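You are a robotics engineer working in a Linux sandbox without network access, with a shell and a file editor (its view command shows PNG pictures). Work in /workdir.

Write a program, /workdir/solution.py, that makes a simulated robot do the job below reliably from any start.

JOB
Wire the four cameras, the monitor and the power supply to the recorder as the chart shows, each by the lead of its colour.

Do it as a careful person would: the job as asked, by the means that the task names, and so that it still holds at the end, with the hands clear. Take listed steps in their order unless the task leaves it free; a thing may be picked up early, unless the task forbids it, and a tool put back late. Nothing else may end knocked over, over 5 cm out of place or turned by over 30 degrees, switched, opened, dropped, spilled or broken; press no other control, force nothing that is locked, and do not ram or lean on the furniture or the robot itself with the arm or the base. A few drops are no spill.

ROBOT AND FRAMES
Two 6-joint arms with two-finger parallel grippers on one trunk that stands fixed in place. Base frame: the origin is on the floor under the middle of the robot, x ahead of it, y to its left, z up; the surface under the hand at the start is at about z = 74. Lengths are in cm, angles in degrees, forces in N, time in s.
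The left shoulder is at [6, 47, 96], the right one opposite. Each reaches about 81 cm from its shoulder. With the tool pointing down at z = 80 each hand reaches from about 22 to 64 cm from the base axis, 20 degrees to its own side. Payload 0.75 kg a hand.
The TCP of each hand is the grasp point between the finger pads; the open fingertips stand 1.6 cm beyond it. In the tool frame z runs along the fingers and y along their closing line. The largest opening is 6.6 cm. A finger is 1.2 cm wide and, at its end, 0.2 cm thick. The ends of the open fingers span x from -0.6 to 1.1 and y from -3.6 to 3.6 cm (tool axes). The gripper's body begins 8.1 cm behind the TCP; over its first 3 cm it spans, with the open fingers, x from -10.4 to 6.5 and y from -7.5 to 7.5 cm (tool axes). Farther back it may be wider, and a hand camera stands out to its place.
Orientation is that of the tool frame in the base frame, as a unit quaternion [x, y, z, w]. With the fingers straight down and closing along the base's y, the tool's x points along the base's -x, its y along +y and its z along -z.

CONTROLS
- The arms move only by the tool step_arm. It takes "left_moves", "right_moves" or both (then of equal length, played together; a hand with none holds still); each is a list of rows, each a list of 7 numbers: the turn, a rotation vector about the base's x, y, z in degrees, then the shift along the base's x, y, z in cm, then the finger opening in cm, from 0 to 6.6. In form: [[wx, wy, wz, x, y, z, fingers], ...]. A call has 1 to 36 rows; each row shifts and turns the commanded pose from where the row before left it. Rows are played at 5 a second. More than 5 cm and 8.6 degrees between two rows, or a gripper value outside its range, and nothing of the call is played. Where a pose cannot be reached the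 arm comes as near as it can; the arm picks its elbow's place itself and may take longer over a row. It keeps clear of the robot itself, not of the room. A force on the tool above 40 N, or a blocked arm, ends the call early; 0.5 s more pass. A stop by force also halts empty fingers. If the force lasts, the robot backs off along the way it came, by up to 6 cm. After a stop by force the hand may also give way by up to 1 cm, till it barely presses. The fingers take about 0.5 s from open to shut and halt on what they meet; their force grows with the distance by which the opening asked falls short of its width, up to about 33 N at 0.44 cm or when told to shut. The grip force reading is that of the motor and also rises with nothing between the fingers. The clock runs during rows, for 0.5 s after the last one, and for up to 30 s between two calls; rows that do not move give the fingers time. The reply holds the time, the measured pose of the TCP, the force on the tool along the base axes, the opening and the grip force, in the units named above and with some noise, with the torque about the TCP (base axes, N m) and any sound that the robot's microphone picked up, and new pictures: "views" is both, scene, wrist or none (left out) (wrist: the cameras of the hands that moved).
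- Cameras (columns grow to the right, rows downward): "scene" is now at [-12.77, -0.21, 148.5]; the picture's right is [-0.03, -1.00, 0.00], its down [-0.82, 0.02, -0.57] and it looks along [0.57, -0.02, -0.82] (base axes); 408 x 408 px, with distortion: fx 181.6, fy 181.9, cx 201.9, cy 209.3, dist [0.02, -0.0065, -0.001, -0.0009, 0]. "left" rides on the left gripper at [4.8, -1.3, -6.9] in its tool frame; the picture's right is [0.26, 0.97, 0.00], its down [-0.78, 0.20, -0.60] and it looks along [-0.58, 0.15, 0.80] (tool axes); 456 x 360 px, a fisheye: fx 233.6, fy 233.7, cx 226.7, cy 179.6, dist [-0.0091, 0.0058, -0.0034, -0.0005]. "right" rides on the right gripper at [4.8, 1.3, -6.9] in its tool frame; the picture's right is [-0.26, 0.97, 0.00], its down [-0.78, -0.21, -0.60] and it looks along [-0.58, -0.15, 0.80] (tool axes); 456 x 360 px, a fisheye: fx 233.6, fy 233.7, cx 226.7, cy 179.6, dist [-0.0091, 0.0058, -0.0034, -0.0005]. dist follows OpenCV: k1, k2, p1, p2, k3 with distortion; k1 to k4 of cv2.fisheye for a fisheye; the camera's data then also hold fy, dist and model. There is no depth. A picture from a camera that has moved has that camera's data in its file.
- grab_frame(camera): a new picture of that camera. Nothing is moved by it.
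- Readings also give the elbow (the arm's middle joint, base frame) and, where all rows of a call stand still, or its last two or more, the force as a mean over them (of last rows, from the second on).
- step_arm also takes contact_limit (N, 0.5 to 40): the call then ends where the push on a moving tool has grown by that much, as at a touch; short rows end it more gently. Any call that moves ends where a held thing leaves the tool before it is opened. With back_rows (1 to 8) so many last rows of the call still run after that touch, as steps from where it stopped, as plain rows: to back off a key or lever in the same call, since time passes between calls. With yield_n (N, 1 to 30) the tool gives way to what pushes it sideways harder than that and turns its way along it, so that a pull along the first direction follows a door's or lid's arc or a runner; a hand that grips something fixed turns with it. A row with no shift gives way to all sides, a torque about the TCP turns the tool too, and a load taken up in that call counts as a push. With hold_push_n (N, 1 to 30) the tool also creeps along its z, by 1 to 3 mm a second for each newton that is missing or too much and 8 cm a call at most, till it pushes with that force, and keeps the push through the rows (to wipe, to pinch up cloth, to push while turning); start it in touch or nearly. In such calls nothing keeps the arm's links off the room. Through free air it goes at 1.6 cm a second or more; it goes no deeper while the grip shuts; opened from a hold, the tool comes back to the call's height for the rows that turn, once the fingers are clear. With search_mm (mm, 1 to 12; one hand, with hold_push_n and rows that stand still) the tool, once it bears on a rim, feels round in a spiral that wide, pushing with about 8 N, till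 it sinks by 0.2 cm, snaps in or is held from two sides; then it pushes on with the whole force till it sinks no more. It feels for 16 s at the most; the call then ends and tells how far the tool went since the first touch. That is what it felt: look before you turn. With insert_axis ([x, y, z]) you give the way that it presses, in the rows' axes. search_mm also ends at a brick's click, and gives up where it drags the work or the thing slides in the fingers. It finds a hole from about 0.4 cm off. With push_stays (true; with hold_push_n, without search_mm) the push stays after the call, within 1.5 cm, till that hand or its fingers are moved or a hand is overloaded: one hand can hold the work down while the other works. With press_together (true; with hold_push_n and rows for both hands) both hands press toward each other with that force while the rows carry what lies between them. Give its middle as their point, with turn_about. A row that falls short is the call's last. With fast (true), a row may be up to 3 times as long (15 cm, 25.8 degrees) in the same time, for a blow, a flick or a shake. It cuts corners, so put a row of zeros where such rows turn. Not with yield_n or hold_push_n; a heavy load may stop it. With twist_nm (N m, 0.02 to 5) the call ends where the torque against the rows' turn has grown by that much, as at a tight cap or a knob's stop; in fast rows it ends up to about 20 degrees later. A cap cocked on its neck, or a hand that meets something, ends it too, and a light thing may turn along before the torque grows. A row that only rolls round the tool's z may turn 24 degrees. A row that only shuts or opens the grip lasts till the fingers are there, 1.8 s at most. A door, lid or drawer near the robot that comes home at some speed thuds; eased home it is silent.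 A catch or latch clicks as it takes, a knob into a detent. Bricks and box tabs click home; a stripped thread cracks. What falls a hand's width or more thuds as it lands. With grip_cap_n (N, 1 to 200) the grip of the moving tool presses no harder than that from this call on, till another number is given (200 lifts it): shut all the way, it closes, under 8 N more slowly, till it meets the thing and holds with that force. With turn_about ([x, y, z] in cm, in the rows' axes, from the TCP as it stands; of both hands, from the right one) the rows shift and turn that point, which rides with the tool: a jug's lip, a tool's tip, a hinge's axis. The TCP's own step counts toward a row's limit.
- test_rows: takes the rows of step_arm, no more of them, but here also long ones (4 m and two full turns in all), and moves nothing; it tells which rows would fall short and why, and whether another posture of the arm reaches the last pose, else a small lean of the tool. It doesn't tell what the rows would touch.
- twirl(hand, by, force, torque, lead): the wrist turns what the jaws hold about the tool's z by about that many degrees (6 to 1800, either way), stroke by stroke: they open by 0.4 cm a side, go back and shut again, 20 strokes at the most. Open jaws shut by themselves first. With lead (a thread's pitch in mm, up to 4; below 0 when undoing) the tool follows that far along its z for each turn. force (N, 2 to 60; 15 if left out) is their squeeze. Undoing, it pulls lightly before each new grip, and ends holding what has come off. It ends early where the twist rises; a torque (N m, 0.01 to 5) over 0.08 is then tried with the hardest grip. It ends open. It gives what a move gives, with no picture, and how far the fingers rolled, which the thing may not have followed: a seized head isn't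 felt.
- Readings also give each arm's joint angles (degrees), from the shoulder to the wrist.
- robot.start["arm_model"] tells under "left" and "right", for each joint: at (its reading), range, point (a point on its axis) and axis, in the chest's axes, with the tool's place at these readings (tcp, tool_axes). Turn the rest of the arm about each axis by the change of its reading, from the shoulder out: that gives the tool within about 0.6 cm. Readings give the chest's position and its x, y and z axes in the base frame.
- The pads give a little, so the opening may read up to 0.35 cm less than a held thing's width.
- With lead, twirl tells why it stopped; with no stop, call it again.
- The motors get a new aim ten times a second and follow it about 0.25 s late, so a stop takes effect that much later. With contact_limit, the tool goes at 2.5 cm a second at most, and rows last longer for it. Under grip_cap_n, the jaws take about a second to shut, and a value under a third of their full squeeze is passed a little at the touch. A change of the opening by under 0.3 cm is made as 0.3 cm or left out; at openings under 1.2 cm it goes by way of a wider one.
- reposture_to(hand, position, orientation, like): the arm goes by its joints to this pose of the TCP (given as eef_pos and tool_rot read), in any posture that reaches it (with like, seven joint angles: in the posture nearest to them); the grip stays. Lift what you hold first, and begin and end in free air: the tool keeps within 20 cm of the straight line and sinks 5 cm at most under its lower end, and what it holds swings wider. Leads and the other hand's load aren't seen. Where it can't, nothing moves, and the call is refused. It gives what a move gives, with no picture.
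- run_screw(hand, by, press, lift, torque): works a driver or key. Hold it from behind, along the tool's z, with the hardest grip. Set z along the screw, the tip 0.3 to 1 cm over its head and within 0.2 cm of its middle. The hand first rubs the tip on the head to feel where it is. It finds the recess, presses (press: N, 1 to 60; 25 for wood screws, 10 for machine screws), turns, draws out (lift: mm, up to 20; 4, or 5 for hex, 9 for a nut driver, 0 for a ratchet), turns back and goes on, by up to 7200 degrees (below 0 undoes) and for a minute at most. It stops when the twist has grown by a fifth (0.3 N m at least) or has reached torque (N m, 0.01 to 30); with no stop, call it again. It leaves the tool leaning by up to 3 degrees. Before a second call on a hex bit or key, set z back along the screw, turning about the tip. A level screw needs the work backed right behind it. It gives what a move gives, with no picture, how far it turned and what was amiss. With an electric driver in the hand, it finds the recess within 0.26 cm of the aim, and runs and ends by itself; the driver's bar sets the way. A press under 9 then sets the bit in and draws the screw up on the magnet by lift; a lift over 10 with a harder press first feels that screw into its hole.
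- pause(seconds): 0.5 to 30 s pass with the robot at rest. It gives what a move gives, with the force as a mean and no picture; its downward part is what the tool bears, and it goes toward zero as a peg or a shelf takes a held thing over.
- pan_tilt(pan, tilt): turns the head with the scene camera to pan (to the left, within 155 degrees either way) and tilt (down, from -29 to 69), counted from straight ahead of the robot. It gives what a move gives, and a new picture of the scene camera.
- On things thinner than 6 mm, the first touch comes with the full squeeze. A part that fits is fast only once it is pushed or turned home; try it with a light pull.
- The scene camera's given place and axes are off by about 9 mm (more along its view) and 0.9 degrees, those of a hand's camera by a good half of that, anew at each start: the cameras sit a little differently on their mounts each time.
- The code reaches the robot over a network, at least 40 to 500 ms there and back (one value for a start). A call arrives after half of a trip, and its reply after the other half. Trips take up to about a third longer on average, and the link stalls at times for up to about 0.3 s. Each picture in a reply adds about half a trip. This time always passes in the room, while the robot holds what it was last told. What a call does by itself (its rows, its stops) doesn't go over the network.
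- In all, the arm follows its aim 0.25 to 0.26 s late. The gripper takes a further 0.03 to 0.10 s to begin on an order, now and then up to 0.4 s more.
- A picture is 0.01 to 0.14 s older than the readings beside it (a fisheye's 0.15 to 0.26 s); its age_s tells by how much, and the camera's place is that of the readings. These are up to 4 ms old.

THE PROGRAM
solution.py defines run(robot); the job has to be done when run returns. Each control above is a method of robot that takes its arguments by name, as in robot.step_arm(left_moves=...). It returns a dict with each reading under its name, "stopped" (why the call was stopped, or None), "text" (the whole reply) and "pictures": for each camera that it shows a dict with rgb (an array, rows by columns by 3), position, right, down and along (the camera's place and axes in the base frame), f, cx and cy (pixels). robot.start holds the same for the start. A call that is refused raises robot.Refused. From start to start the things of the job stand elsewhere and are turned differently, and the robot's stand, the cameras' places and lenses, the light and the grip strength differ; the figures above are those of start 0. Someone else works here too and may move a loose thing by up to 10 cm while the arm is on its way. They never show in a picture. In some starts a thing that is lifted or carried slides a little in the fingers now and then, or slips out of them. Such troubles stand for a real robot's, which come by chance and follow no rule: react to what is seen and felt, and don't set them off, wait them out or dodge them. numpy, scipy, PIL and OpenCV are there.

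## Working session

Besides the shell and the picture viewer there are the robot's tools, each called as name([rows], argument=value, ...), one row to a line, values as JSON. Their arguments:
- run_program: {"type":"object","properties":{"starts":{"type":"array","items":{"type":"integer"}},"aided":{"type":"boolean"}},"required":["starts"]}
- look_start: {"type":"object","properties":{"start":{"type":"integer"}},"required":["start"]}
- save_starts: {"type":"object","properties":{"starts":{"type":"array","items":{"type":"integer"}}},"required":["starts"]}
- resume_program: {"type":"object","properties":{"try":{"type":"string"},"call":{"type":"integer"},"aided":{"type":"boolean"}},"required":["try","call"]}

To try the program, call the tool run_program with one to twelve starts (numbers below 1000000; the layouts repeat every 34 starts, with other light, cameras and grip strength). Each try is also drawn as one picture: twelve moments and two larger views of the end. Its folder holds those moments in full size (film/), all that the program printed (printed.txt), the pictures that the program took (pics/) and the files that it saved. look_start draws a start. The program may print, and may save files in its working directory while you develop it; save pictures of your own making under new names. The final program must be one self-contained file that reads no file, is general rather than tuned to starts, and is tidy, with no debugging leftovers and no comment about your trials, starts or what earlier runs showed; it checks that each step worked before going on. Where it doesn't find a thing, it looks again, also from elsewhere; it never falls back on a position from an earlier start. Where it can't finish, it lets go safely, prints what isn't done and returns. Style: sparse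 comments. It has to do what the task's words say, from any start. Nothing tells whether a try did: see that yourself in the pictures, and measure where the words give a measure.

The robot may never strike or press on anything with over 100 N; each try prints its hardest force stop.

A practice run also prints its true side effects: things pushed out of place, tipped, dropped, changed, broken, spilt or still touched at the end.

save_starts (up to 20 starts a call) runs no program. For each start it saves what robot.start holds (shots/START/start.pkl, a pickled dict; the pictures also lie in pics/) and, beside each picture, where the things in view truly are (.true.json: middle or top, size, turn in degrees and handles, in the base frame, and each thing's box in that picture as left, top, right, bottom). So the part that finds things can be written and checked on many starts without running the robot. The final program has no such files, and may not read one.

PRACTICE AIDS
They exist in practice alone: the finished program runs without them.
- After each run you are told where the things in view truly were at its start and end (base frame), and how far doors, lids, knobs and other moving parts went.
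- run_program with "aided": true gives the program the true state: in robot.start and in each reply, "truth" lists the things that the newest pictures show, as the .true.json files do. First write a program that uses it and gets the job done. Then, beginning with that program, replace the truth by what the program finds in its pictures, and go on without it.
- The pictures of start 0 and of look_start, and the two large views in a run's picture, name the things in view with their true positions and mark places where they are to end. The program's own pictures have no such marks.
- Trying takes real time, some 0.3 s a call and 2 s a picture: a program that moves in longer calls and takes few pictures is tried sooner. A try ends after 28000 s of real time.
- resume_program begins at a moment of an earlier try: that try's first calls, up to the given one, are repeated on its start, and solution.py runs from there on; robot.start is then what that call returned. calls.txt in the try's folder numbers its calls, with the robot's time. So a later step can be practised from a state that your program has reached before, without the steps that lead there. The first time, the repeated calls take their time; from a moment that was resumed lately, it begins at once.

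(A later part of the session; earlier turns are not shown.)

run_program(starts=[31,65,29,30,32,33,6,9,11,18,0,26], aided=true)

```text
start 31: the program ran to its end; ended at 1986 s after 979 calls; force stops 7, the hardest at 56 N; side effects: none; picture: runs/046_start31/film.png
truly, at the start (base frame, cm): green network lead middle [26.2, 6.8, 74.3]; green network plug middle [26.8, 29.0, 74.6], turned -2.0 degrees; green network plug middle [25.8, -15.5, 74.6], turned 179.0 degrees; white video lead middle [27.2, 20.2, 74.8]; white video plug middle [32.3, 41.5, 74.6], turned -14.0 degrees; white video plug middle [20.2, 0.2, 72.3], turned 153.0 degrees; red network lead middle [33.6, 10.2, 74.3]; red network plug middle [39.2, 31.6, 74.6], turned -23.0 degrees; red network plug middle [30.2, -11.8, 74.6], turned 170.0 degrees; blue network lead middle [48.6, 5.3, 74.4]; blue network plug middle [45.8, 27.3, 74.7], turned 12.0 degrees; blue network plug middle [48.7, -16.9, 74.6], turned 175.0 degrees; black power lead middle [47.1, 15.1, 74.3]; black power plug middle [45.8, 37.1, 74.6], turned 6.0 degrees; black power plug middle [46.3, -7.0, 74.6], turned 174.0 degrees; yellow network lead middle [36.4, 25.3, 74.5]
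truly, at the end (base frame, cm): green network lead middle [37.2, 25.0, 76.0]; green network plug middle [48.8, 30.0, 77.8], turned -91.0 degrees; green network plug middle [48.8, 18.9, 77.8], turned -90.0 degrees; white video lead middle [31.2, 21.2, 75.4]; white video plug middle [48.5, 22.9, 77.7], turned -91.0 degrees; red network lead middle [41.3, 26.3, 76.7]; red network plug middle [48.7, 37.5, 77.8], turned -89.0 degrees; red network plug middle [48.6, 15.2, 77.8], turned -89.0 degrees; blue network lead middle [39.0, -0.3, 75.6]; blue network plug middle [48.7, 11.8, 77.7], turned -93.0 degrees; blue network plug middle [48.7, -10.5, 77.8], turned -89.0 degrees; black power lead middle [38.3, -7.8, 75.9]; black power plug middle [48.5, 4.0, 77.7], turned -89.0 degrees; black power plug middle [48.5, -19.0, 77.7], turned -90.0 degrees; yellow network lead middle [41.5, 7.7, 78.0]; yellow network plug middle [48.7, 8.1, 77.8], turned -90.0 degrees
seated 11 missing ['monitor'] troubles 20 shifts 18 cpu 226

start 65: the program ran to its end; ended at 1379 s after 622 calls; force stops 6, the hardest at 46 N; side effects: none; picture: runs/046_start65/film.png
truly, at the start (base frame, cm): green network lead middle [26.2, 6.8, 74.3]; green network plug middle [26.8, 29.0, 74.6], turned -2.0 degrees; green network plug middle [25.8, -15.5, 74.6], turned 179.0 degrees; white video lead middle [27.2, 20.2, 74.8]; white video plug middle [32.3, 41.5, 74.6], turned -14.0 degrees; white video plug middle [20.2, 0.2, 72.3], turned 153.0 degrees; red network lead middle [33.6, 10.2, 74.3]; red network plug middle [39.2, 31.6, 74.6], turned -23.0 degrees; red network plug middle [30.2, -11.8, 74.6], turned 170.0 degrees; blue network lead middle [48.6, 5.3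, 74.4]; blue network plug middle [45.7, 27.3, 74.7], turned 12.0 degrees; blue network plug middle [48.7, -16.9, 74.6], turned 175.0 degrees; black power lead middle [47.1, 15.1, 74.3]; black power plug middle [45.8, 37.1, 74.6], turned 6.0 degrees; black power plug middle [46.3, -7.0, 74.6], turned 174.0 degrees; yellow network lead middle [36.4, 25.3, 74.5]
truly, at the end (base frame, cm): green network lead middle [37.1, 25.2, 76.2]; green network plug middle [48.7, 30.1, 77.8], turned -92.0 degrees; green network plug middle [48.7, 18.9, 77.8], turned -90.0 degrees; white video lead middle [38.3, 34.2, 75.6]; white video plug middle [48.5, 46.0, 77.8], turned -90.0 degrees; white video plug middle [48.4, 22.9, 77.7], turned -91.0 degrees; red network lead middle [40.7, 31.1, 77.1]; red network plug middle [48.7, 37.5, 77.8], turned -89.0 degrees; red network plug middle [48.7, 15.4, 77.8], turned -92.0 degrees; blue network lead middle [39.4, 2.7, 76.0]; blue network plug middle [48.7, 11.7, 77.8], turned -91.0 degrees; blue network plug middle [48.6, -10.4, 77.7], turned -93.0 degrees; black power lead middle [38.5, -5.6, 76.6]; black power plug middle [48.4, 4.0, 77.8], turned -89.0 degrees; yellow network lead middle [37.9, 4.8, 76.0]; yellow network plug middle [48.7, 8.2, 77.8], turned -92.0 degrees
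seated 12 missing [] troubles 8 shifts 9 cpu 168

start 29: the program ran to its end; ended at 739 s after 403 calls; force stops 0; side effects: none; picture: runs/046_start29/film.png
truly, at the start (base frame, cm): green network lead middle [25.9, 15.6, 74.3]; green network plug middle [26.4, 37.8, 74.6], turned -1.0 degrees; green network plug middle [25.5, -6.7, 74.6], turned 179.0 degrees; white video lead middle [31.3, 16.0, 74.3]; white video plug middle [32.2, 38.0, 74.6], turned -2.0 degrees; white video plug middle [30.4, -6.1, 74.6], turned 178.0 degrees; red network lead middle [47.0, -3.9, 74.3]; red network plug middle [46.1, 18.2, 74.6], turned 9.0 degrees; red network plug middle [46.7, -26.1, 74.6], turned -178.0 degrees; blue network lead middle [35.0, 0.8, 74.3]; blue network plug middle [37.0, 23.0, 74.6], turned -5.0 degrees; blue network plug middle [33.0, -21.4, 74.6], turned 175.0 degrees; black power lead middle [38.8, -7.5, 74.3]; black power plug middle [41.0, 14.5, 74.6], turned -6.0 degrees; black power plug middle [36.7, -29.5, 74.6], turned 174.0 degrees; yellow network lead middle [45.8, 8.9, 74.4]
truly, at the end (base frame, cm): green network lead middle [37.2, 15.3, 76.0]; green network plug middle [48.7, 20.0, 77.8], turned -91.0 degrees; green network plug middle [48.7, 8.9, 77.8], turned -90.0 degrees; white video lead middle [38.4, 24.6, 75.7]; white video plug middle [48.5, 36.0, 77.8], turned -90.0 degrees; white video plug middle [48.5, 12.9, 77.7], turned -90.0 degrees; red network lead middle [41.2, 12.8, 76.7]; red network plug middle [48.7, 27.4, 77.8], turned -88.0 degrees; red network plug middle [48.7, 5.2, 77.8], turned -88.0 degrees; blue network lead middle [38.2, -9.5, 75.8]; blue network plug middle [48.7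, 1.7, 77.8], turned -91.0 degrees; blue network plug middle [48.7, -20.5, 77.8], turned -90.0 degrees; black power lead middle [38.2, -17.8, 75.7]; black power plug middle [48.5, -5.9, 77.7], turned -90.0 degrees; black power plug middle [48.5, -29.0, 77.7], turned -90.0 degrees; yellow network lead middle [39.2, -3.5, 77.6]
seated 12 missing [] troubles 0 shifts 3 cpu 67

start 30: the program ran to its end; ended at 864 s after 466 calls; force stops 3, the hardest at 50 N; side effects: none; picture: runs/046_start30/film.png
truly, at the start (base frame, cm): green network lead middle [20.5, 11.8, 74.3]; green network plug middle [21.0, 34.1, 74.6], turned -1.0 degrees; green network plug middle [20.0, -10.4, 74.6], turned 179.0 degrees; white video lead middle [25.1, 9.5, 74.3]; white video plug middle [25.1, 31.6, 74.6], turned 0.0 degrees; white video plug middle [25.1, -12.6, 74.6], turned 180.0 degrees; red network lead middle [28.2, 1.3, 74.3]; red network plug middle [28.8, 23.6, 74.6], turned -2.0 degrees; red network plug middle [27.5, -20.9, 74.6], turned 178.0 degrees; blue network lead middle [35.3, 3.1, 74.5]; blue network plug middle [38.1, 25.1, 74.6], turned -2.0 degrees; blue network plug middle [31.5, -18.8, 74.6], turned 173.0 degrees; black power lead middle [37.2, -6.2, 74.3]; black power plug middle [36.8, 15.9, 74.6], turned 1.0 degrees; black power plug middle [36.7, -28.3, 74.6], turned 177.0 degrees; yellow network lead middle [40.5, 5.0, 74.3]
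truly, at the end (base frame, cm): green network lead middle [32.2, 15.4, 76.0]; green network plug middle [43.7, 20.0, 77.8], turned -91.0 degrees; green network plug middle [43.7, 8.9, 77.9], turned -90.0 degrees; white video lead middle [33.3, 24.6, 75.9]; white video plug middle [43.5, 36.0, 77.7], turned -89.0 degrees; white video plug middle [43.5, 12.9, 77.7], turned -91.0 degrees; red network lead middle [33.3, 16.1, 75.8]; red network plug middle [43.7, 27.5, 77.8], turned -90.0 degrees; red network plug middle [43.7, 5.3, 77.8], turned -90.0 degrees; blue network lead middle [33.1, -9.4, 75.8]; blue network plug middle [43.7, 1.7, 77.8], turned -91.0 degrees; blue network plug middle [43.7, -20.4, 77.8], turned -92.0 degrees; black power lead middle [33.1, -17.9, 76.1]; black power plug middle [43.5, -6.0, 77.8], turned -88.0 degrees; black power plug middle [43.6, -29.0, 77.8], turned -90.0 degrees; yellow network lead middle [32.1, -6.6, 75.9]
seated 12 missing [] troubles 2 shifts 4 cpu 86

start 32: the program ran to its end; ended at 665 s after 387 calls; force stops 3, the hardest at 53 N; side effects: none; picture: runs/046_start32/film.png
truly, at the start (base frame, cm): green network lead middle [26.7, -10.4, 74.3]; green network plug middle [25.2, 11.9, 74.6], turned 7.0 degrees; green network plug middle [27.4, -32.6, 74.6], turned -178.0 degrees; white video lead middle [27.9, 4.6, 74.3]; white video plug middle [26.6, 26.7, 74.6], turned 4.0 degrees; white video plug middle [28.7, -17.4, 74.6], turned -177.0 degrees; red network lead middle [30.8, -3.2, 74.3]; red network plug middle [31.6, 19.0, 74.6], turned -8.0 degrees; red network plug middle [32.2, -25.3, 74.6], turned -175.0 degrees; blue network lead middle [38.0, 1.4, 74.3]; blue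 network plug middle [39.3, 23.7, 74.6], turned -3.0 degrees; blue network plug middle [36.6, -20.8, 74.6], turned 177.0 degrees; black power lead middle [47.6, -16.7, 74.3]; black power plug middle [49.0, 5.3, 74.6], turned -13.0 degrees; black power plug middle [48.3, -38.7, 74.6], turned 179.0 degrees; yellow network lead middle [41.5, -15.0, 74.3]
truly, at the end (base frame, cm): green network lead middle [37.2, 5.3, 76.0]; green network plug middle [48.7, 10.0, 77.8], turned -92.0 degrees; green network plug middle [48.7, -1.2, 77.8], turned -89.0 degrees; white video lead middle [38.3, 14.6, 75.9]; white video plug middle [48.5, 26.0, 77.7], turned -90.0 degrees; white video plug middle [48.5, 2.9, 77.7], turned -91.0 degrees; red network lead middle [38.3, 6.1, 75.7]; red network plug middle [48.7, 17.5, 77.8], turned -90.0 degrees; red network plug middle [48.7, -4.7, 77.7], turned -90.0 degrees; blue network lead middle [38.2, -19.8, 75.8]; blue network plug middle [48.6, -30.6, 77.8], turned -89.0 degrees; black power lead middle [38.2, -28.5, 76.2]; black power plug middle [48.5, -39.0, 77.8], turned -89.0 degrees; yellow network lead middle [37.1, -17.2, 76.0]; yellow network plug middle [48.7, -11.9, 77.8], turned -90.0 degrees; speed dome box middle [38.3, 57.3, 72.0], turned -93.0 degrees
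seated 12 missing [] troubles 0 shifts 3 cpu 69

start 33: the program ran to its end; ended at 699 s after 381 calls; force stops 6, the hardest at 56 N; side effects: none; picture: runs/046_start33/film.png
truly, at the start (base frame, cm): green network lead middle [21.1, 10.0, 74.3]; green network plug middle [20.9, 32.2, 74.6], turned 1.0 degrees; green network plug middle [21.3, -12.3, 74.6], turned -179.0 degrees; white video lead middle [36.6, 22.1, 74.4]; white video plug middle [31.8, 43.6, 74.6], turned 13.0 degrees; white video plug middle [41.3, 0.5, 75.2], turned -168.0 degrees; red network lead middle [25.8, 17.4, 74.3]; red network plug middle [26.7, 39.7, 74.6], turned -2.0 degrees; red network plug middle [24.8, -4.8, 74.6], turned 178.0 degrees; blue network lead middle [39.7, 3.6, 74.4]; blue network plug middle [35.0, 24.6, 74.7], turned 29.0 degrees; blue network plug middle [39.8, -18.5, 74.6], turned -179.0 degrees; black power lead middle [37.1, 3.9, 74.6]; black power plug middle [38.9, 25.8, 74.8], turned -8.0 degrees; black power plug middle [37.1, -18.1, 74.6], turned -179.0 degrees; yellow network lead middle [40.9, 15.3, 74.4]
truly, at the end (base frame, cm): green network lead middle [32.2, 25.3, 76.0]; green network plug middle [43.7, 30.0, 77.8], turned -91.0 degrees; green network plug middle [43.7, 18.9, 77.8], turned -90.0 degrees; white video lead middle [33.3, 34.4, 75.7]; white video plug middle [43.5, 46.0, 77.8], turned -89.0 degrees; white video plug middle [43.5, 22.9, 77.7], turned -90.0 degrees; red network lead middle [33.2, 26.3, 75.9]; red network plug middle [43.7, 37.5, 77.8], turned -90.0 degrees; red network plug middle [43.7, 15.3, 77.8], turned -90.0 degrees; blue network lead middle [35.0, -0.9, 76.2]; blue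 network plug middle [43.7, 11.7, 77.8], turned -91.0 degrees; blue network plug middle [43.7, -10.6, 77.8], turned -88.0 degrees; black power lead middle [33.3, -8.2, 76.2]; black power plug middle [43.5, 4.1, 77.7], turned -90.0 degrees; black power plug middle [43.5, -19.0, 77.7], turned -91.0 degrees; yellow network lead middle [32.4, 3.3, 75.6]
seated 12 missing [] troubles 2 shifts 0 cpu 51

start 6: the program ran to its end; ended at 1099 s after 569 calls; force stops 7, the hardest at 64 N; side effects: none; picture: runs/046_start6/film.png
truly, at the start (base frame, cm): green network lead middle [22.0, -4.8, 74.3]; green network plug middle [19.7, 17.3, 74.6], turned 6.0 degrees; green network plug middle [24.4, -26.9, 74.6], turned -174.0 degrees; white video lead middle [25.1, 4.5, 74.3]; white video plug middle [25.1, 26.5, 74.6], turned 0.0 degrees; white video plug middle [25.1, -17.6, 74.6], turned 180.0 degrees; red network lead middle [28.8, -1.2, 74.3]; red network plug middle [28.9, 21.1, 74.6], turned 0.0 degrees; red network plug middle [28.6, -23.4, 74.6], turned 180.0 degrees; blue network lead middle [36.7, -7.3, 74.3]; blue network plug middle [30.9, 14.2, 74.6], turned 11.0 degrees; blue network plug middle [42.7, -28.7, 74.6], turned -167.0 degrees; black power lead middle [34.5, -12.7, 74.4]; black power plug middle [34.7, 9.3, 74.7], turned -5.0 degrees; black power plug middle [37.0, -34.5, 74.6], turned -172.0 degrees; yellow network lead middle [35.8, 5.8, 74.5]
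truly, at the end (base frame, cm): green network lead middle [32.2, 10.4, 76.0]; green network plug middle [43.7, 15.0, 77.8], turned -92.0 degrees; green network plug middle [43.7, 3.9, 77.8], turned -89.0 degrees; white video lead middle [33.2, 19.7, 75.9]; white video plug middle [43.5, 31.0, 77.7], turned -89.0 degrees; white video plug middle [43.3, 7.9, 77.8], turned -91.0 degrees; red network lead middle [33.3, 11.1, 75.8]; red network plug middle [43.7, 22.5, 77.8], turned -89.0 degrees; red network plug middle [43.7, 0.3, 77.8], turned -90.0 degrees; blue network lead middle [36.2, -15.5, 75.8]; blue network plug middle [43.7, -3.3, 77.8], turned -91.0 degrees; blue network plug middle [43.7, -25.6, 77.8], turned -89.0 degrees; black power lead middle [33.7, -22.1, 76.3]; black power plug middle [43.5, -10.8, 77.8], turned -93.0 degrees; black power plug middle [43.4, -34.0, 77.7], turned -91.0 degrees; yellow network lead middle [35.6, -11.1, 76.3]
seated 12 missing [] troubles 5 shifts 5 cpu 133

start 9: the program ran to its end; ended at 754 s after 391 calls; force stops 4, the hardest at 40 N; side effects: none; picture: runs/046_start9/film.png
truly, at the start (base frame, cm): green network lead middle [20.7, -11.5, 74.3]; green network plug middle [21.4, 10.8, 74.6], turned -2.0 degrees; green network plug middle [20.1, -33.7, 74.6], turned 178.0 degrees; white video lead middle [29.5, 4.9, 74.3]; white video plug middle [34.4, 26.4, 74.6], turned -13.0 degrees; white video plug middle [25.8, -16.9, 74.6], turned 174.0 degrees; red network lead middle [26.0, -1.8, 74.3]; red network plug middle [28.6, 20.4, 74.6], turned -6.0 degrees; red network plug middle [23.5, -23.9, 74.6], turned 175.0 degrees; blue network lead middle [42.0, -5.5, 74.3];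 blue network plug middle [42.0, 16.8, 74.6], turned 0.0 degrees; blue network plug middle [41.9, -27.7, 74.6], turned 180.0 degrees; black power lead middle [37.9, -14.4, 74.4]; black power plug middle [34.4, 7.4, 74.7], turned 11.0 degrees; black power plug middle [41.0, -36.2, 74.6], turned -173.0 degrees; yellow network lead middle [35.9, -3.6, 74.3]
truly, at the end (base frame, cm): green network lead middle [32.2, 5.0, 75.9]; green network plug middle [43.8, 10.0, 77.8], turned -90.0 degrees; green network plug middle [43.7, -1.2, 77.8], turned -89.0 degrees; white video lead middle [33.4, 14.7, 75.6]; white video plug middle [43.5, 26.0, 77.7], turned -90.0 degrees; white video plug middle [43.5, 2.9, 77.7], turned -91.0 degrees; red network lead middle [33.3, 6.2, 75.9]; red network plug middle [43.7, 17.5, 77.8], turned -90.0 degrees; red network plug middle [43.7, -4.7, 77.8], turned -90.0 degrees; blue network lead middle [33.0, -19.9, 76.1]; blue network plug middle [43.7, -8.4, 77.8], turned -89.0 degrees; blue network plug middle [43.7, -30.5, 77.8], turned -91.0 degrees; black power lead middle [33.1, -27.8, 76.2]; black power plug middle [43.5, -15.9, 77.8], turned -89.0 degrees; black power plug middle [43.5, -39.0, 77.7], turned -90.0 degrees; yellow network lead middle [32.2, -16.1, 76.0]
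seated 12 missing [] troubles 0 shifts 2 cpu 45

start 11: the program ran to its end; ended at 1371 s after 673 calls; force stops 4, the hardest at 41 N; side effects: none; picture: runs/046_start11/film.png
truly, at the start (base frame, cm): green network lead middle [26.6, -6.6, 74.3]; green network plug middle [27.6, 15.6, 74.6], turned -2.0 degrees; green network plug middle [25.6, -28.8, 74.6], turned 177.0 degrees; white video lead middle [30.0, 5.4, 74.3]; white video plug middle [30.0, 27.4, 74.6], turned 0.0 degrees; white video plug middle [30.2, -16.7, 74.6], turned -178.0 degrees; red network lead middle [35.3, -15.7, 74.3]; red network plug middle [34.3, 5.8, 74.6], turned 18.0 degrees; red network plug middle [29.0, -36.6, 74.6], turned 156.0 degrees; blue network lead middle [36.6, -3.7, 74.5]; blue network plug middle [32.6, 17.8, 74.6], turned -2.0 degrees; blue network plug middle [46.7, -23.1, 74.7], turned -142.0 degrees; black power lead middle [39.0, -16.5, 74.3]; black power plug middle [41.6, 5.4, 74.6], turned -7.0 degrees; black power plug middle [36.5, -38.5, 74.6], turned 173.0 degrees; yellow network lead middle [43.8, -1.1, 74.3]
truly, at the end (base frame, cm): green network lead middle [37.2, 5.0, 76.2]; green network plug middle [48.7, 10.0, 77.8], turned -91.0 degrees; green network plug middle [48.7, -1.2, 77.8], turned -89.0 degrees; white video lead middle [38.2, 14.3, 76.3]; white video plug middle [48.5, 26.0, 77.8], turned 89.0 degrees; white video plug middle [48.5, 2.9, 77.8], turned 90.0 degrees; red network lead middle [38.6, 7.5, 75.8]; red network plug middle [48.7, 17.5, 77.8], turned -92.0 degrees; red network plug middle [48.7, -4.7, 77.8], turned -91.0 degrees; blue network lead middle [38.3, -20.0, 76.0]; blue network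 plug middle [48.7, -8.3, 77.8], turned -90.0 degrees; blue network plug middle [48.7, -30.5, 77.8], turned -90.0 degrees; black power lead middle [38.7, -25.4, 75.9]; black power plug middle [48.6, -15.9, 77.8], turned -91.0 degrees; black power plug middle [48.5, -38.9, 77.8], turned -93.0 degrees; yellow network lead middle [37.7, -20.5, 75.9]
seated 12 missing [] troubles 7 shifts 13 cpu 168

start 18: the program ran to its end; ended at 938 s after 457 calls; force stops 5, the hardest at 57 N; side effects: none; picture: runs/046_start18/film.png
truly, at the start (base frame, cm): green network lead middle [21.4, 1.5, 74.3]; green network plug middle [22.5, 23.7, 74.6], turned -3.0 degrees; green network plug middle [20.3, -20.7, 74.6], turned 177.0 degrees; white video lead middle [25.3, 12.6, 74.3]; white video plug middle [25.2, 34.7, 74.6], turned 0.0 degrees; white video plug middle [25.3, -9.4, 74.6], turned -180.0 degrees; red network lead middle [30.3, 11.7, 74.3]; red network plug middle [31.2, 33.9, 74.6], turned -2.0 degrees; red network plug middle [29.3, -10.6, 74.6], turned 178.0 degrees; blue network lead middle [36.1, -8.2, 74.3]; blue network plug middle [33.0, 13.8, 74.6], turned 8.0 degrees; blue network plug middle [39.3, -30.2, 74.6], turned -172.0 degrees; black power lead middle [42.2, -5.6, 74.3]; black power plug middle [40.9, 16.4, 74.6], turned 4.0 degrees; black power plug middle [43.7, -27.6, 74.6], turned -176.0 degrees; yellow network lead middle [39.1, 9.5, 74.3]
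truly, at the end (base frame, cm): green network lead middle [32.2, 15.2, 75.9]; green network plug middle [43.8, 20.0, 77.8], turned -90.0 degrees; green network plug middle [43.7, 8.9, 77.8], turned -90.0 degrees; white video lead middle [33.4, 24.5, 75.7]; white video plug middle [43.5, 35.9, 77.7], turned -89.0 degrees; white video plug middle [43.5, 12.9, 77.8], turned -91.0 degrees; red network lead middle [33.6, 14.9, 75.9]; red network plug middle [43.7, 27.4, 77.8], turned -89.0 degrees; red network plug middle [43.7, 5.2, 77.8], turned -89.0 degrees; blue network lead middle [34.6, -6.2, 76.6]; blue network plug middle [43.7, 1.7, 77.8], turned -91.0 degrees; blue network plug middle [43.7, -20.5, 77.8], turned -91.0 degrees; black power lead middle [33.1, -17.8, 76.0]; black power plug middle [43.5, -5.9, 77.8], turned -89.0 degrees; yellow network lead middle [34.2, -2.8, 76.1]; yellow network plug middle [43.7, -1.9, 77.8], turned -92.0 degrees
seated 12 missing [] troubles 2 shifts 4 cpu 52

start 0: the program ran to its end; ended at 1108 s after 617 calls; force stops 9, the hardest at 66 N; side effects: none; picture: runs/046_start0/film.png
truly, at the start (base frame, cm): green network lead middle [26.2, -1.2, 74.3]; green network plug middle [25.8, 21.1, 74.6], turned 1.0 degrees; green network plug middle [26.5, -23.4, 74.6], turned -179.0 degrees; white video lead middle [30.1, -0.5, 74.3]; white video plug middle [30.1, 21.6, 74.6], turned 0.0 degrees; white video plug middle [30.1, -22.6, 74.6], turned 180.0 degrees; red network lead middle [42.4, 1.0, 74.4]; red network plug middle [37.2, 22.6, 74.6], turned 12.0 degrees; red network plug middle [48.6, -20.3, 74.7], turned -161.0 degrees; blue network lead middle [42.8, -18.9, 74.5]; blue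 network plug middle [36.1, 2.3, 74.6], turned 19.0 degrees; blue network plug middle [48.2, -40.5, 74.6], turned -169.0 degrees; black power lead middle [42.4, -11.6, 74.5]; black power plug middle [48.6, 9.4, 74.7], turned -23.0 degrees; black power plug middle [40.6, -33.3, 74.6], turned -179.0 degrees; yellow network lead middle [46.5, -5.8, 74.3]
truly, at the end (base frame, cm): green network lead middle [37.1, 5.1, 76.4]; green network plug middle [48.7, 10.1, 77.8], turned -92.0 degrees; green network plug middle [48.7, -1.2, 77.8], turned -88.0 degrees; white video lead middle [38.4, 14.6, 75.8]; white video plug middle [48.5, 26.0, 77.8], turned -89.0 degrees; white video plug middle [48.5, 2.9, 77.8], turned -90.0 degrees; red network lead middle [38.9, 4.2, 76.0]; red network plug middle [48.7, 17.4, 77.8], turned -88.0 degrees; blue network lead middle [39.0, -17.0, 76.4]; blue network plug middle [48.7, -30.4, 77.8], turned -92.0 degrees; black power lead middle [39.9, -24.8, 76.9]; black power plug middle [48.5, -39.0, 77.8], turned -91.0 degrees; yellow network lead middle [39.1, -13.3, 75.8]; speed dome box middle [38.3, 57.3, 72.0], turned -93.0 degrees
seated 12 missing [] troubles 5 shifts 6 cpu 128

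start 26: the program ran to its end; ended at 923 s after 426 calls; force stops 0; side effects: none; picture: runs/046_start26/film.png
truly, at the start (base frame, cm): green network lead middle [21.7, -2.7, 74.3]; green network plug middle [21.2, 19.5, 74.6], turned 5.0 degrees; green network plug middle [23.3, -24.9, 74.6], turned -169.0 degrees; white video lead middle [25.1, 4.5, 74.3]; white video plug middle [25.1, 26.5, 74.6], turned 0.0 degrees; white video plug middle [25.6, -17.6, 74.6], turned -177.0 degrees; red network lead middle [29.0, -1.5, 74.3]; red network plug middle [29.0, 20.7, 74.6], turned 0.0 degrees; red network plug middle [29.0, -23.8, 74.6], turned -180.0 degrees; blue network lead middle [35.0, 5.2, 74.3]; blue network plug middle [35.4, 27.4, 74.6], turned 3.0 degrees; blue network plug middle [35.4, -16.9, 74.6], turned -174.0 degrees; black power lead middle [30.5, -11.1, 74.5]; black power plug middle [25.5, 10.0, 75.0], turned 24.0 degrees; black power plug middle [30.9, -33.1, 74.6], turned 175.0 degrees; yellow network lead middle [39.8, -3.0, 74.3]
truly, at the end (base frame, cm): green network lead middle [32.2, 10.5, 75.9]; green network plug middle [43.7, 15.1, 77.8], turned -92.0 degrees; green network plug middle [43.7, 3.9, 77.8], turned -91.0 degrees; white video lead middle [33.3, 19.8, 75.8]; white video plug middle [43.5, 30.9, 77.7], turned -89.0 degrees; white video plug middle [43.5, 8.0, 77.8], turned -92.0 degrees; red network lead middle [33.4, 10.5, 75.9]; red network plug middle [43.7, 22.4, 77.8], turned -88.0 degrees; red network plug middle [43.7, 0.2, 77.8], turned -88.0 degrees; blue network lead middle [38.0, -9.5, 78.4]; blue network plug middle [43.7, -3.3, 77.7], turned -92.0 degrees; black power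 lead middle [33.1, -23.0, 76.8]; black power plug middle [43.5, -11.0, 77.9], turned -89.0 degrees; black power plug middle [43.5, -34.0, 77.7], turned -91.0 degrees; yellow network lead middle [39.3, -18.2, 77.4]; yellow network plug middle [43.7, -7.0, 77.7], turned -88.0 degrees
seated 12 missing [] troubles 2 shifts 3 cpu 90
```

```bash
cd /workdir; grep -n "white" runs/046_start11/trace.txt | grep -v "fit v\|secure" | cut -c1-230; grep "VIDEO" -A12 runs/046_start6/trace.txt | grep "push_home\|enter\|heard\|inspect\|fit v" | cut -c1-260
```

```text
261:276  575 == advance white monitor 0
286:295  618 find (white monitor) -> None
287:295  618 swing (white [-7.25 20.40 0.80 | 80 -0 0]) -> ((-12 21.39) (87.42))
288:295  618 relocation (white [-7.25 20.40 0.80 | 80 -0 0] monitor 0 False) -> (<left p5 l0 f180 s0.0 o2.0> [-7.55 17.40 0.30 | 90 -0 0] [-11.50 18.00 0.57 | 87 -0 0] [-11.38 14.72 1.50 | 97 -5 180])
292:308  644 shift (white None monitor) -> None
293:308  644 == advance white monitor 0
297:310  648 find (white monitor) -> [-11.26 21.00 0.57 | 109 -0 37]
298:310  648 direct (white [-11.26 21.00 0.57 | 109 -0 37] monitor 9) -> None
299:310  648 relocation (white [-11.26 21.00 0.57 | 109 -0 37] monitor 36.83 True) -> (<left p5 l0 f180 s-2.6 o2.0> [-11.26 21.00 0.57 | 109 -0 37] [-13.00 26.00 0.57 | 100 -0 0] [-13.34 23.03 1.53 | 97 -4 147])
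305:322  676 shift (white [-11.26 21.00 0.57 | 109 -0 37] monitor) -> None
306:322  676 == advance white monitor 0
310:324  681 find (white monitor) -> [-10.72 25.71 0.44 | 87 7 36]
311:324  681 direct (white [-10.72 25.71 0.44 | 87 7 36] monitor 9) -> None
312:324  681 relocation (white [-10.72 25.71 0.44 | 87 7 36] monitor 35.71 True) -> (<left p5 l0 f180 s0.0 o2.0> [-11.30 21.60 0.30 | 80 -0 0] [-10.00 28.00 0.57 | 87 -0 0] [-11.30 23.75 1.57 | 78 -4 154])
316:336  705 shift (white [-10.72 25.71 0.44 | 87 7 36] monitor) -> None
317:336  705 == advance white monitor 0
321:338  710 find (white monitor) -> [-10.45 26.40 0.70 | -97 -3 -42]
322:338  710 direct (white [-10.45 26.40 0.70 | -97 -3 -42] monitor 9) -> None
323:338  710 relocation (white [-10.45 26.40 0.70 | -97 -3 -42] monitor -42.48 True) -> (<left p5 l0 f0 s-2.6 o2.0> [-10.45 26.40 0.70 | -97 -3 -42] [-10.00 20.00 0.57 | -97 -0 0] [-10.57 22.42 1.53 | 81 -4 147])
329:350  739 shift (white [-10.45 26.40 0.70 | -97 -3 -42] monitor) -> None
330:350  739 == advance white monitor 0
334:352  744 find (white monitor) -> [-8.92 21.80 1.22 | 112 2 36]
335:352  744 direct (white [-8.92 21.80 1.22 | 112 2 36] monitor 9) -> None
336:352  744 relocation (white [-8.92 21.80 1.22 | 112 2 36] monitor 36.27 True) -> (<left p5 l0 f180 s-2.6 o2.0> [-8.92 21.80 1.22 | 112 2 36] [-11.50 28.00 0.57 | 100 -0 0] [-11.68 25.06 1.57 | 98 -4 154])
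342:364  774 shift (white [-8.92 21.80 1.22 | 112 2 36] monitor) -> None
343:364  774 == advance white monitor 0
347:366  778 find (white monitor) -> [-11.90 26.48 1.50 | -92 -7 -42]
348:366  778 direct (white [-11.90 26.48 1.50 | -92 -7 -42] monitor 9) -> None
349:366  778 relocation (white [-11.90 26.48 1.50 | -92 -7 -42] monitor -41.72 True) -> (<left p5 l0 f0 s-2.6 o2.0> [-11.90 26.48 1.50 | -92 -7 -42] [-11.50 20.00 0.57 | -92 -0 0] [-12.27 22.36 1.53 | 85 -4 147])
355:373  798 !! shift (white [-11.90 26.48 1.50 | -92 -7 -42] monitor) the grip on the white lead is 0.00 cm wide
356:373  798 PRINT the grip on the white lead is 0.00 cm wide
357:375  801 == advance white monitor 1
361:377  806 find (white monitor) -> [-11.66 26.52 0.61 | -93 -3 -41]
362:377  806 direct (white [-11.66 26.52 0.61 | -93 -3 -41] monitor 9) -> None
363:377  806 relocation (white [-11.66 26.52 0.61 | -93 -3 -41] monitor -41.15 True) -> (<left p5 l0 f0 s0.0 o2.0> [-12.35 18.60 0.30 | -90 -0 0] [-11.50 28.00 0.57 | -93 -0 0] [-13.04 19.82 1.53 | 87 -4 147])
367:388  828 shift (white [-11.66 26.52 0.61 | -93 -3 -41] monitor) -> None
368:388  828 == advance white monitor 0
372:390  834 find (white monitor) -> [-11.09 26.65 0.96 | -91 -3 70]
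373:390  834 direct (white [-11.09 26.65 0.96 | -91 -3 70] monitor 9) -> <left p20 l0 f0 s0.0 o3.2>
376:393  843 !! take (<left p20 l0 f0 s0.0 o3.2> [-11.09 26.65 0.96 | -91 -3 70] ) the white plug is not where it seemed to be
377:393  843 PRINT the white plug is not where it seemed to be
378:395  849 == advance white VIDEO 0
385:400  860 find (white VIDEO) -> [-18.39 -16.50 0.48 | -128 -5 -41]
386:400  860 direct (white [-18.39 -16.50 0.48 | -128 -5 -41] VIDEO 9) -> None
387:400  860 relocation (white [-18.39 -16.50 0.48 | -128 -5 -41] VIDEO -40.62 True) -> (<right p5 l0 f180 s0.0 o2.0> [-13.10 -2.70 0.30 | -100 -0 0] [-19.00 -4.00 0.57 | -128 -0 0] [-14.50 10.21 1.53 | -97 -4 -147])
391:410  882 shift (white [-18.39 -16.50 0.48 | -128 -5 -41] VIDEO) -> None
392:410  882 == advance white VIDEO 0
396:412  887 find (white VIDEO) -> [-16.25 -4.91 0.57 | -104 3 17]
397:412  887 direct (white [-16.25 -4.91 0.57 | -104 3 17] VIDEO 9) -> <left p35 l0 f0 s0.0 o3.2>
403:421  905 pick (white [-16.25 -4.91 0.57 | -104 3 17] <left p35 l0 f0 s0.0 o3.2>) -> held 1.89
489:501 1055 inspect (white VIDEO) -> [-1.38 9.43 3.62 | -1 1 0]
500:509 1074 == advance white monitor 0
520:529 1110 find (white monitor) -> None
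521:529 1110 swing (white [-13.25 36.75 0.80 | 80 -0 0]) -> ((-12 26.00) (77.40))
522:529 1110 relocation (white [-13.25 36.75 0.80 | 80 -0 0] monitor 0 False) -> (<left p5 l0 f0 s0.0 o2.0> [-13.55 35.40 0.30 | 80 -0 0] [-14.50 28.00 0.57 | 77 -0 0] [-14.80 26.92 1.50 | -103 -5 -180])
526:537 1125 !! shift (white None monitor) the grip on the white lead is 0.24 cm wide
527:537 1125 PRINT the grip on the white lead is 0.24 cm wide
528:539 1129 == advance white monitor 1
548:558 1163 find (white monitor) -> None
549:558 1163 swing (white [-14.15 31.20 0.80 | 90 -0 0]) -> ((-12 26.00) (84.49))
550:558 1163 relocation (white [-14.15 31.20 0.80 | 90 -0 0] monitor 0 False) -> (<left p5 l0 f180 s0.0 o2.0> [-14.30 29.10 0.30 | 80 -0 0] [-14.50 28.00 0.57 | 84 -0 0] [-14.92 25.67 1.50 | 74 -5 -180])
554:566 1178 !! shift (white None monitor) the grip on the white lead is 0.21 cm wide
555:566 1178 PRINT the grip on the white lead is 0.21 cm wide
556:568 1182 == advance white monitor 2
576:587 1216 find (white monitor) -> None
577:587 1216 swing (white [-14.15 35.85 0.80 | 90 -0 0]) -> ((-12 26.00) (85.42))
578:587 1216 relocation (white [-14.15 35.85 0.80 | 90 -0 0] monitor 0 False) -> (<left p20 l0 f0 s0.0 o2.0> [-14.15 30.90 0.30 | 90 -0 0] [-14.50 28.00 0.57 | 85 -0 0] [-14.91 22.92 1.64 | -95 -20 -180])
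582:595 1230 !! shift (white None monitor) the grip on the white lead is 0.24 cm wide
583:595 1230 PRINT the grip on the white lead is 0.24 cm wide
584:597 1234 == advance white monitor 3
604:616 1269 find (white monitor) -> None
605:616 1269 swing (white [-14.30 36.30 0.80 | 90 -0 0]) -> ((-12 26.00) (85.19))
606:616 1269 relocation (white [-14.30 36.30 0.80 | 90 -0 0] monitor 0 False) -> (<left p20 l0 f180 s0.0 o2.0> [-14.30 37.20 0.30 | 100 -0 0] [-14.50 28.00 0.57 | 85 -0 0] [-14.44 29.04 1.64 | 95 -20 180])
610:628 1290 shift (white None monitor) -> None
611:628 1290 == advance white monitor 0
618:632 1298 find (white monitor) -> [-13.17 36.88 0.44 | 61 1 12]
619:632 1298 direct (white [-13.17 36.88 0.44 | 61 1 12] monitor 9) -> <left p12 l0 f0 s-0.3 o3.2>
625:640 1311 pick (white [-13.17 36.88 0.44 | 61 1 12] <left p12 l0 f0 s-0.3 o3.2>) -> held 1.89
637:657 1340 inspect (white monitor) -> [-1.53 32.53 3.63 | -1 1 -1]
646:661 1346 inspect (white VIDEO) -> [-1.43 9.39 3.63 | -1 1 -0]
439  858     fit v106 white [-21.17 -0.92 0.70 | -92 1 -2] score 0.94 (m 0.90 f 1.00 s 0.00 sh 1.00 sur 0)  true [-20.7  -0.7   0.6] -92 0
439  858     fit v106 white [-25.62 5.93 0.47 | 80 -2 -3] score 0.30 (m 0.32 f 0.52 s 0.19 sh 1.00 sur 5)  true [-20.7  -0.7   0.6] -92 0
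442  870     fit v107 white [-21.10 -0.94 0.68 | -92 1 -4] score 1.00 (m 1.00 f 1.00 s 0.00 sh 1.00 sur 0)  true [-20.8  -0.7   0.6] -92 0
444  871     fit v108 white [-21.12 -0.74 0.88 | -93 -4 -1] score 0.85 (m 0.88 f 0.84 s 0.00 sh 1.00 sur 1)  true [-20.8  -0.7   0.6] -92 0
450  882     fit v109 white [-9.76 9.32 5.20 | -0 6 1] score 0.75 (m 0.71 f 0.81 s 0.01 sh 0.65 sur 2) shows 14.3 true [-9.4  9.6  4.9] 0 3
452  884     fit v110 white [-4.05 9.32 4.45 | 0 1 -0] score 0.79 (m 0.73 f 0.89 s 0.00 sh 0.63 sur 4) shows 12.2 true [-3.7  9.7  4.2] 0 -3
462  910 enter (VIDEO) -> False 0.04 -0.06 0.58 | -0.03 0.04 0.41 | 0.08 -0.02 0.34 | 0.06 -0.02 0.29 | 0.06 -0.02 0.25 | 0.10 -0.03 0.22 | 0.08 -0.03 0.13 | 0.06 -0.03 -0.00 | 0.08 -0.03 -0.06 | 0.09 -0.05 -0.21
465  913     fit v111 white [-9.21 9.35 5.85 | 2 5 -3] score 0.56 (m 0.75 f 0.73 s 0.32 sh 0.68 sur 4) shows 8.5 true [-8.8  9.6  5.5] 1 9
467  916     fit v112 white [-4.20 9.35 5.42 | 1 -0 -2] score 0.63 (m 0.80 f 0.68 s 0.20 sh 0.66 sur 2) shows 11.1 true [-3.8  9.7  5.2] -1 4
470  923 enter (VIDEO) -> True -2.42 0.18 -1.36 | -0.21 -0.23 0.61 | -0.13 0.16 0.20 | -0.01 0.11 0.14
478  935    . heard: snap stopped in row 5 (left hand): the force on the tool passed its limit at 64 N (the readings are from after the 
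479  936 push_home () -> True 0.08 0.07 -0.20 | 0.10 0.03 -0.25 | 0.11 0.03 -0.24 | 0.15 0.03 -0.28 <-0 3 -0> | 0.86 0.02 0.42 <-5 2 0>! | 0.90 0.07 0.46 <-1 2 0>! | 0.96 0.05 0.36 <-2 -1 0>! | 1.32 0.06 0.43 <1 5 -1>! | 1.10 0.13 0.30 <2 -0 -0>
489  954     fit v115 green [-25.37 18.75 0.56 | 98 0 3] score 0.93 (m 0.91 f 1.00 s 0.04 sh 1.00 sur 0)  true [-25.1  19.    0.7] 96 0
562 1087 inspect (white VIDEO) -> [-1.65 9.45 3.66 | -2 1 -0]
564 1090     fit v134 green [-1.53 16.61 3.72 | -2 0 -0] score 0.87 (m 0.83 f 1.00 s 0.00 sh 1.00 sur 9)  true [-1.1 16.9  3.5] -2 0
564 1090 inspect (green CAM B) -> [-1.53 16.61 3.72 | -2 0 -0]
564 1090     fit v134 red [-1.34 24.00 3.60 | 0 -0 0] score 0.50 (m 0.00 f 1.00 s 0.00 sh 0.03 sur 0)  true [-1.2 24.4  3.5] 1 1
566 1093     fit v135 red [-1.33 24.04 3.58 | 1 1 1] score 0.93 (m 0.87 f 1.00 s 0.00 sh 1.00 sur 2)  true [-1.2 24.4  3.5] 1 1
566 1093 inspect (red CAM A) -> [-1.33 24.04 3.58 | 1 1 1]
566 1093     fit v135 white [-1.42 32.49 3.58 | 1 1 -0] score 0.93 (m 0.87 f 1.00 s 0.00 sh 0.24 sur 1)  true [-1.4 32.9  3.4] 1 2
568 1096     fit v136 white [-1.51 32.47 3.61 | 1 1 -1] score 0.89 (m 0.81 f 1.00 s 0.00 sh 1.00 sur 2)  true [-1.4 32.9  3.4] 1 2
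568 1096 inspect (white monitor) -> [-1.51 32.47 3.61 | 1 1 -1]
```

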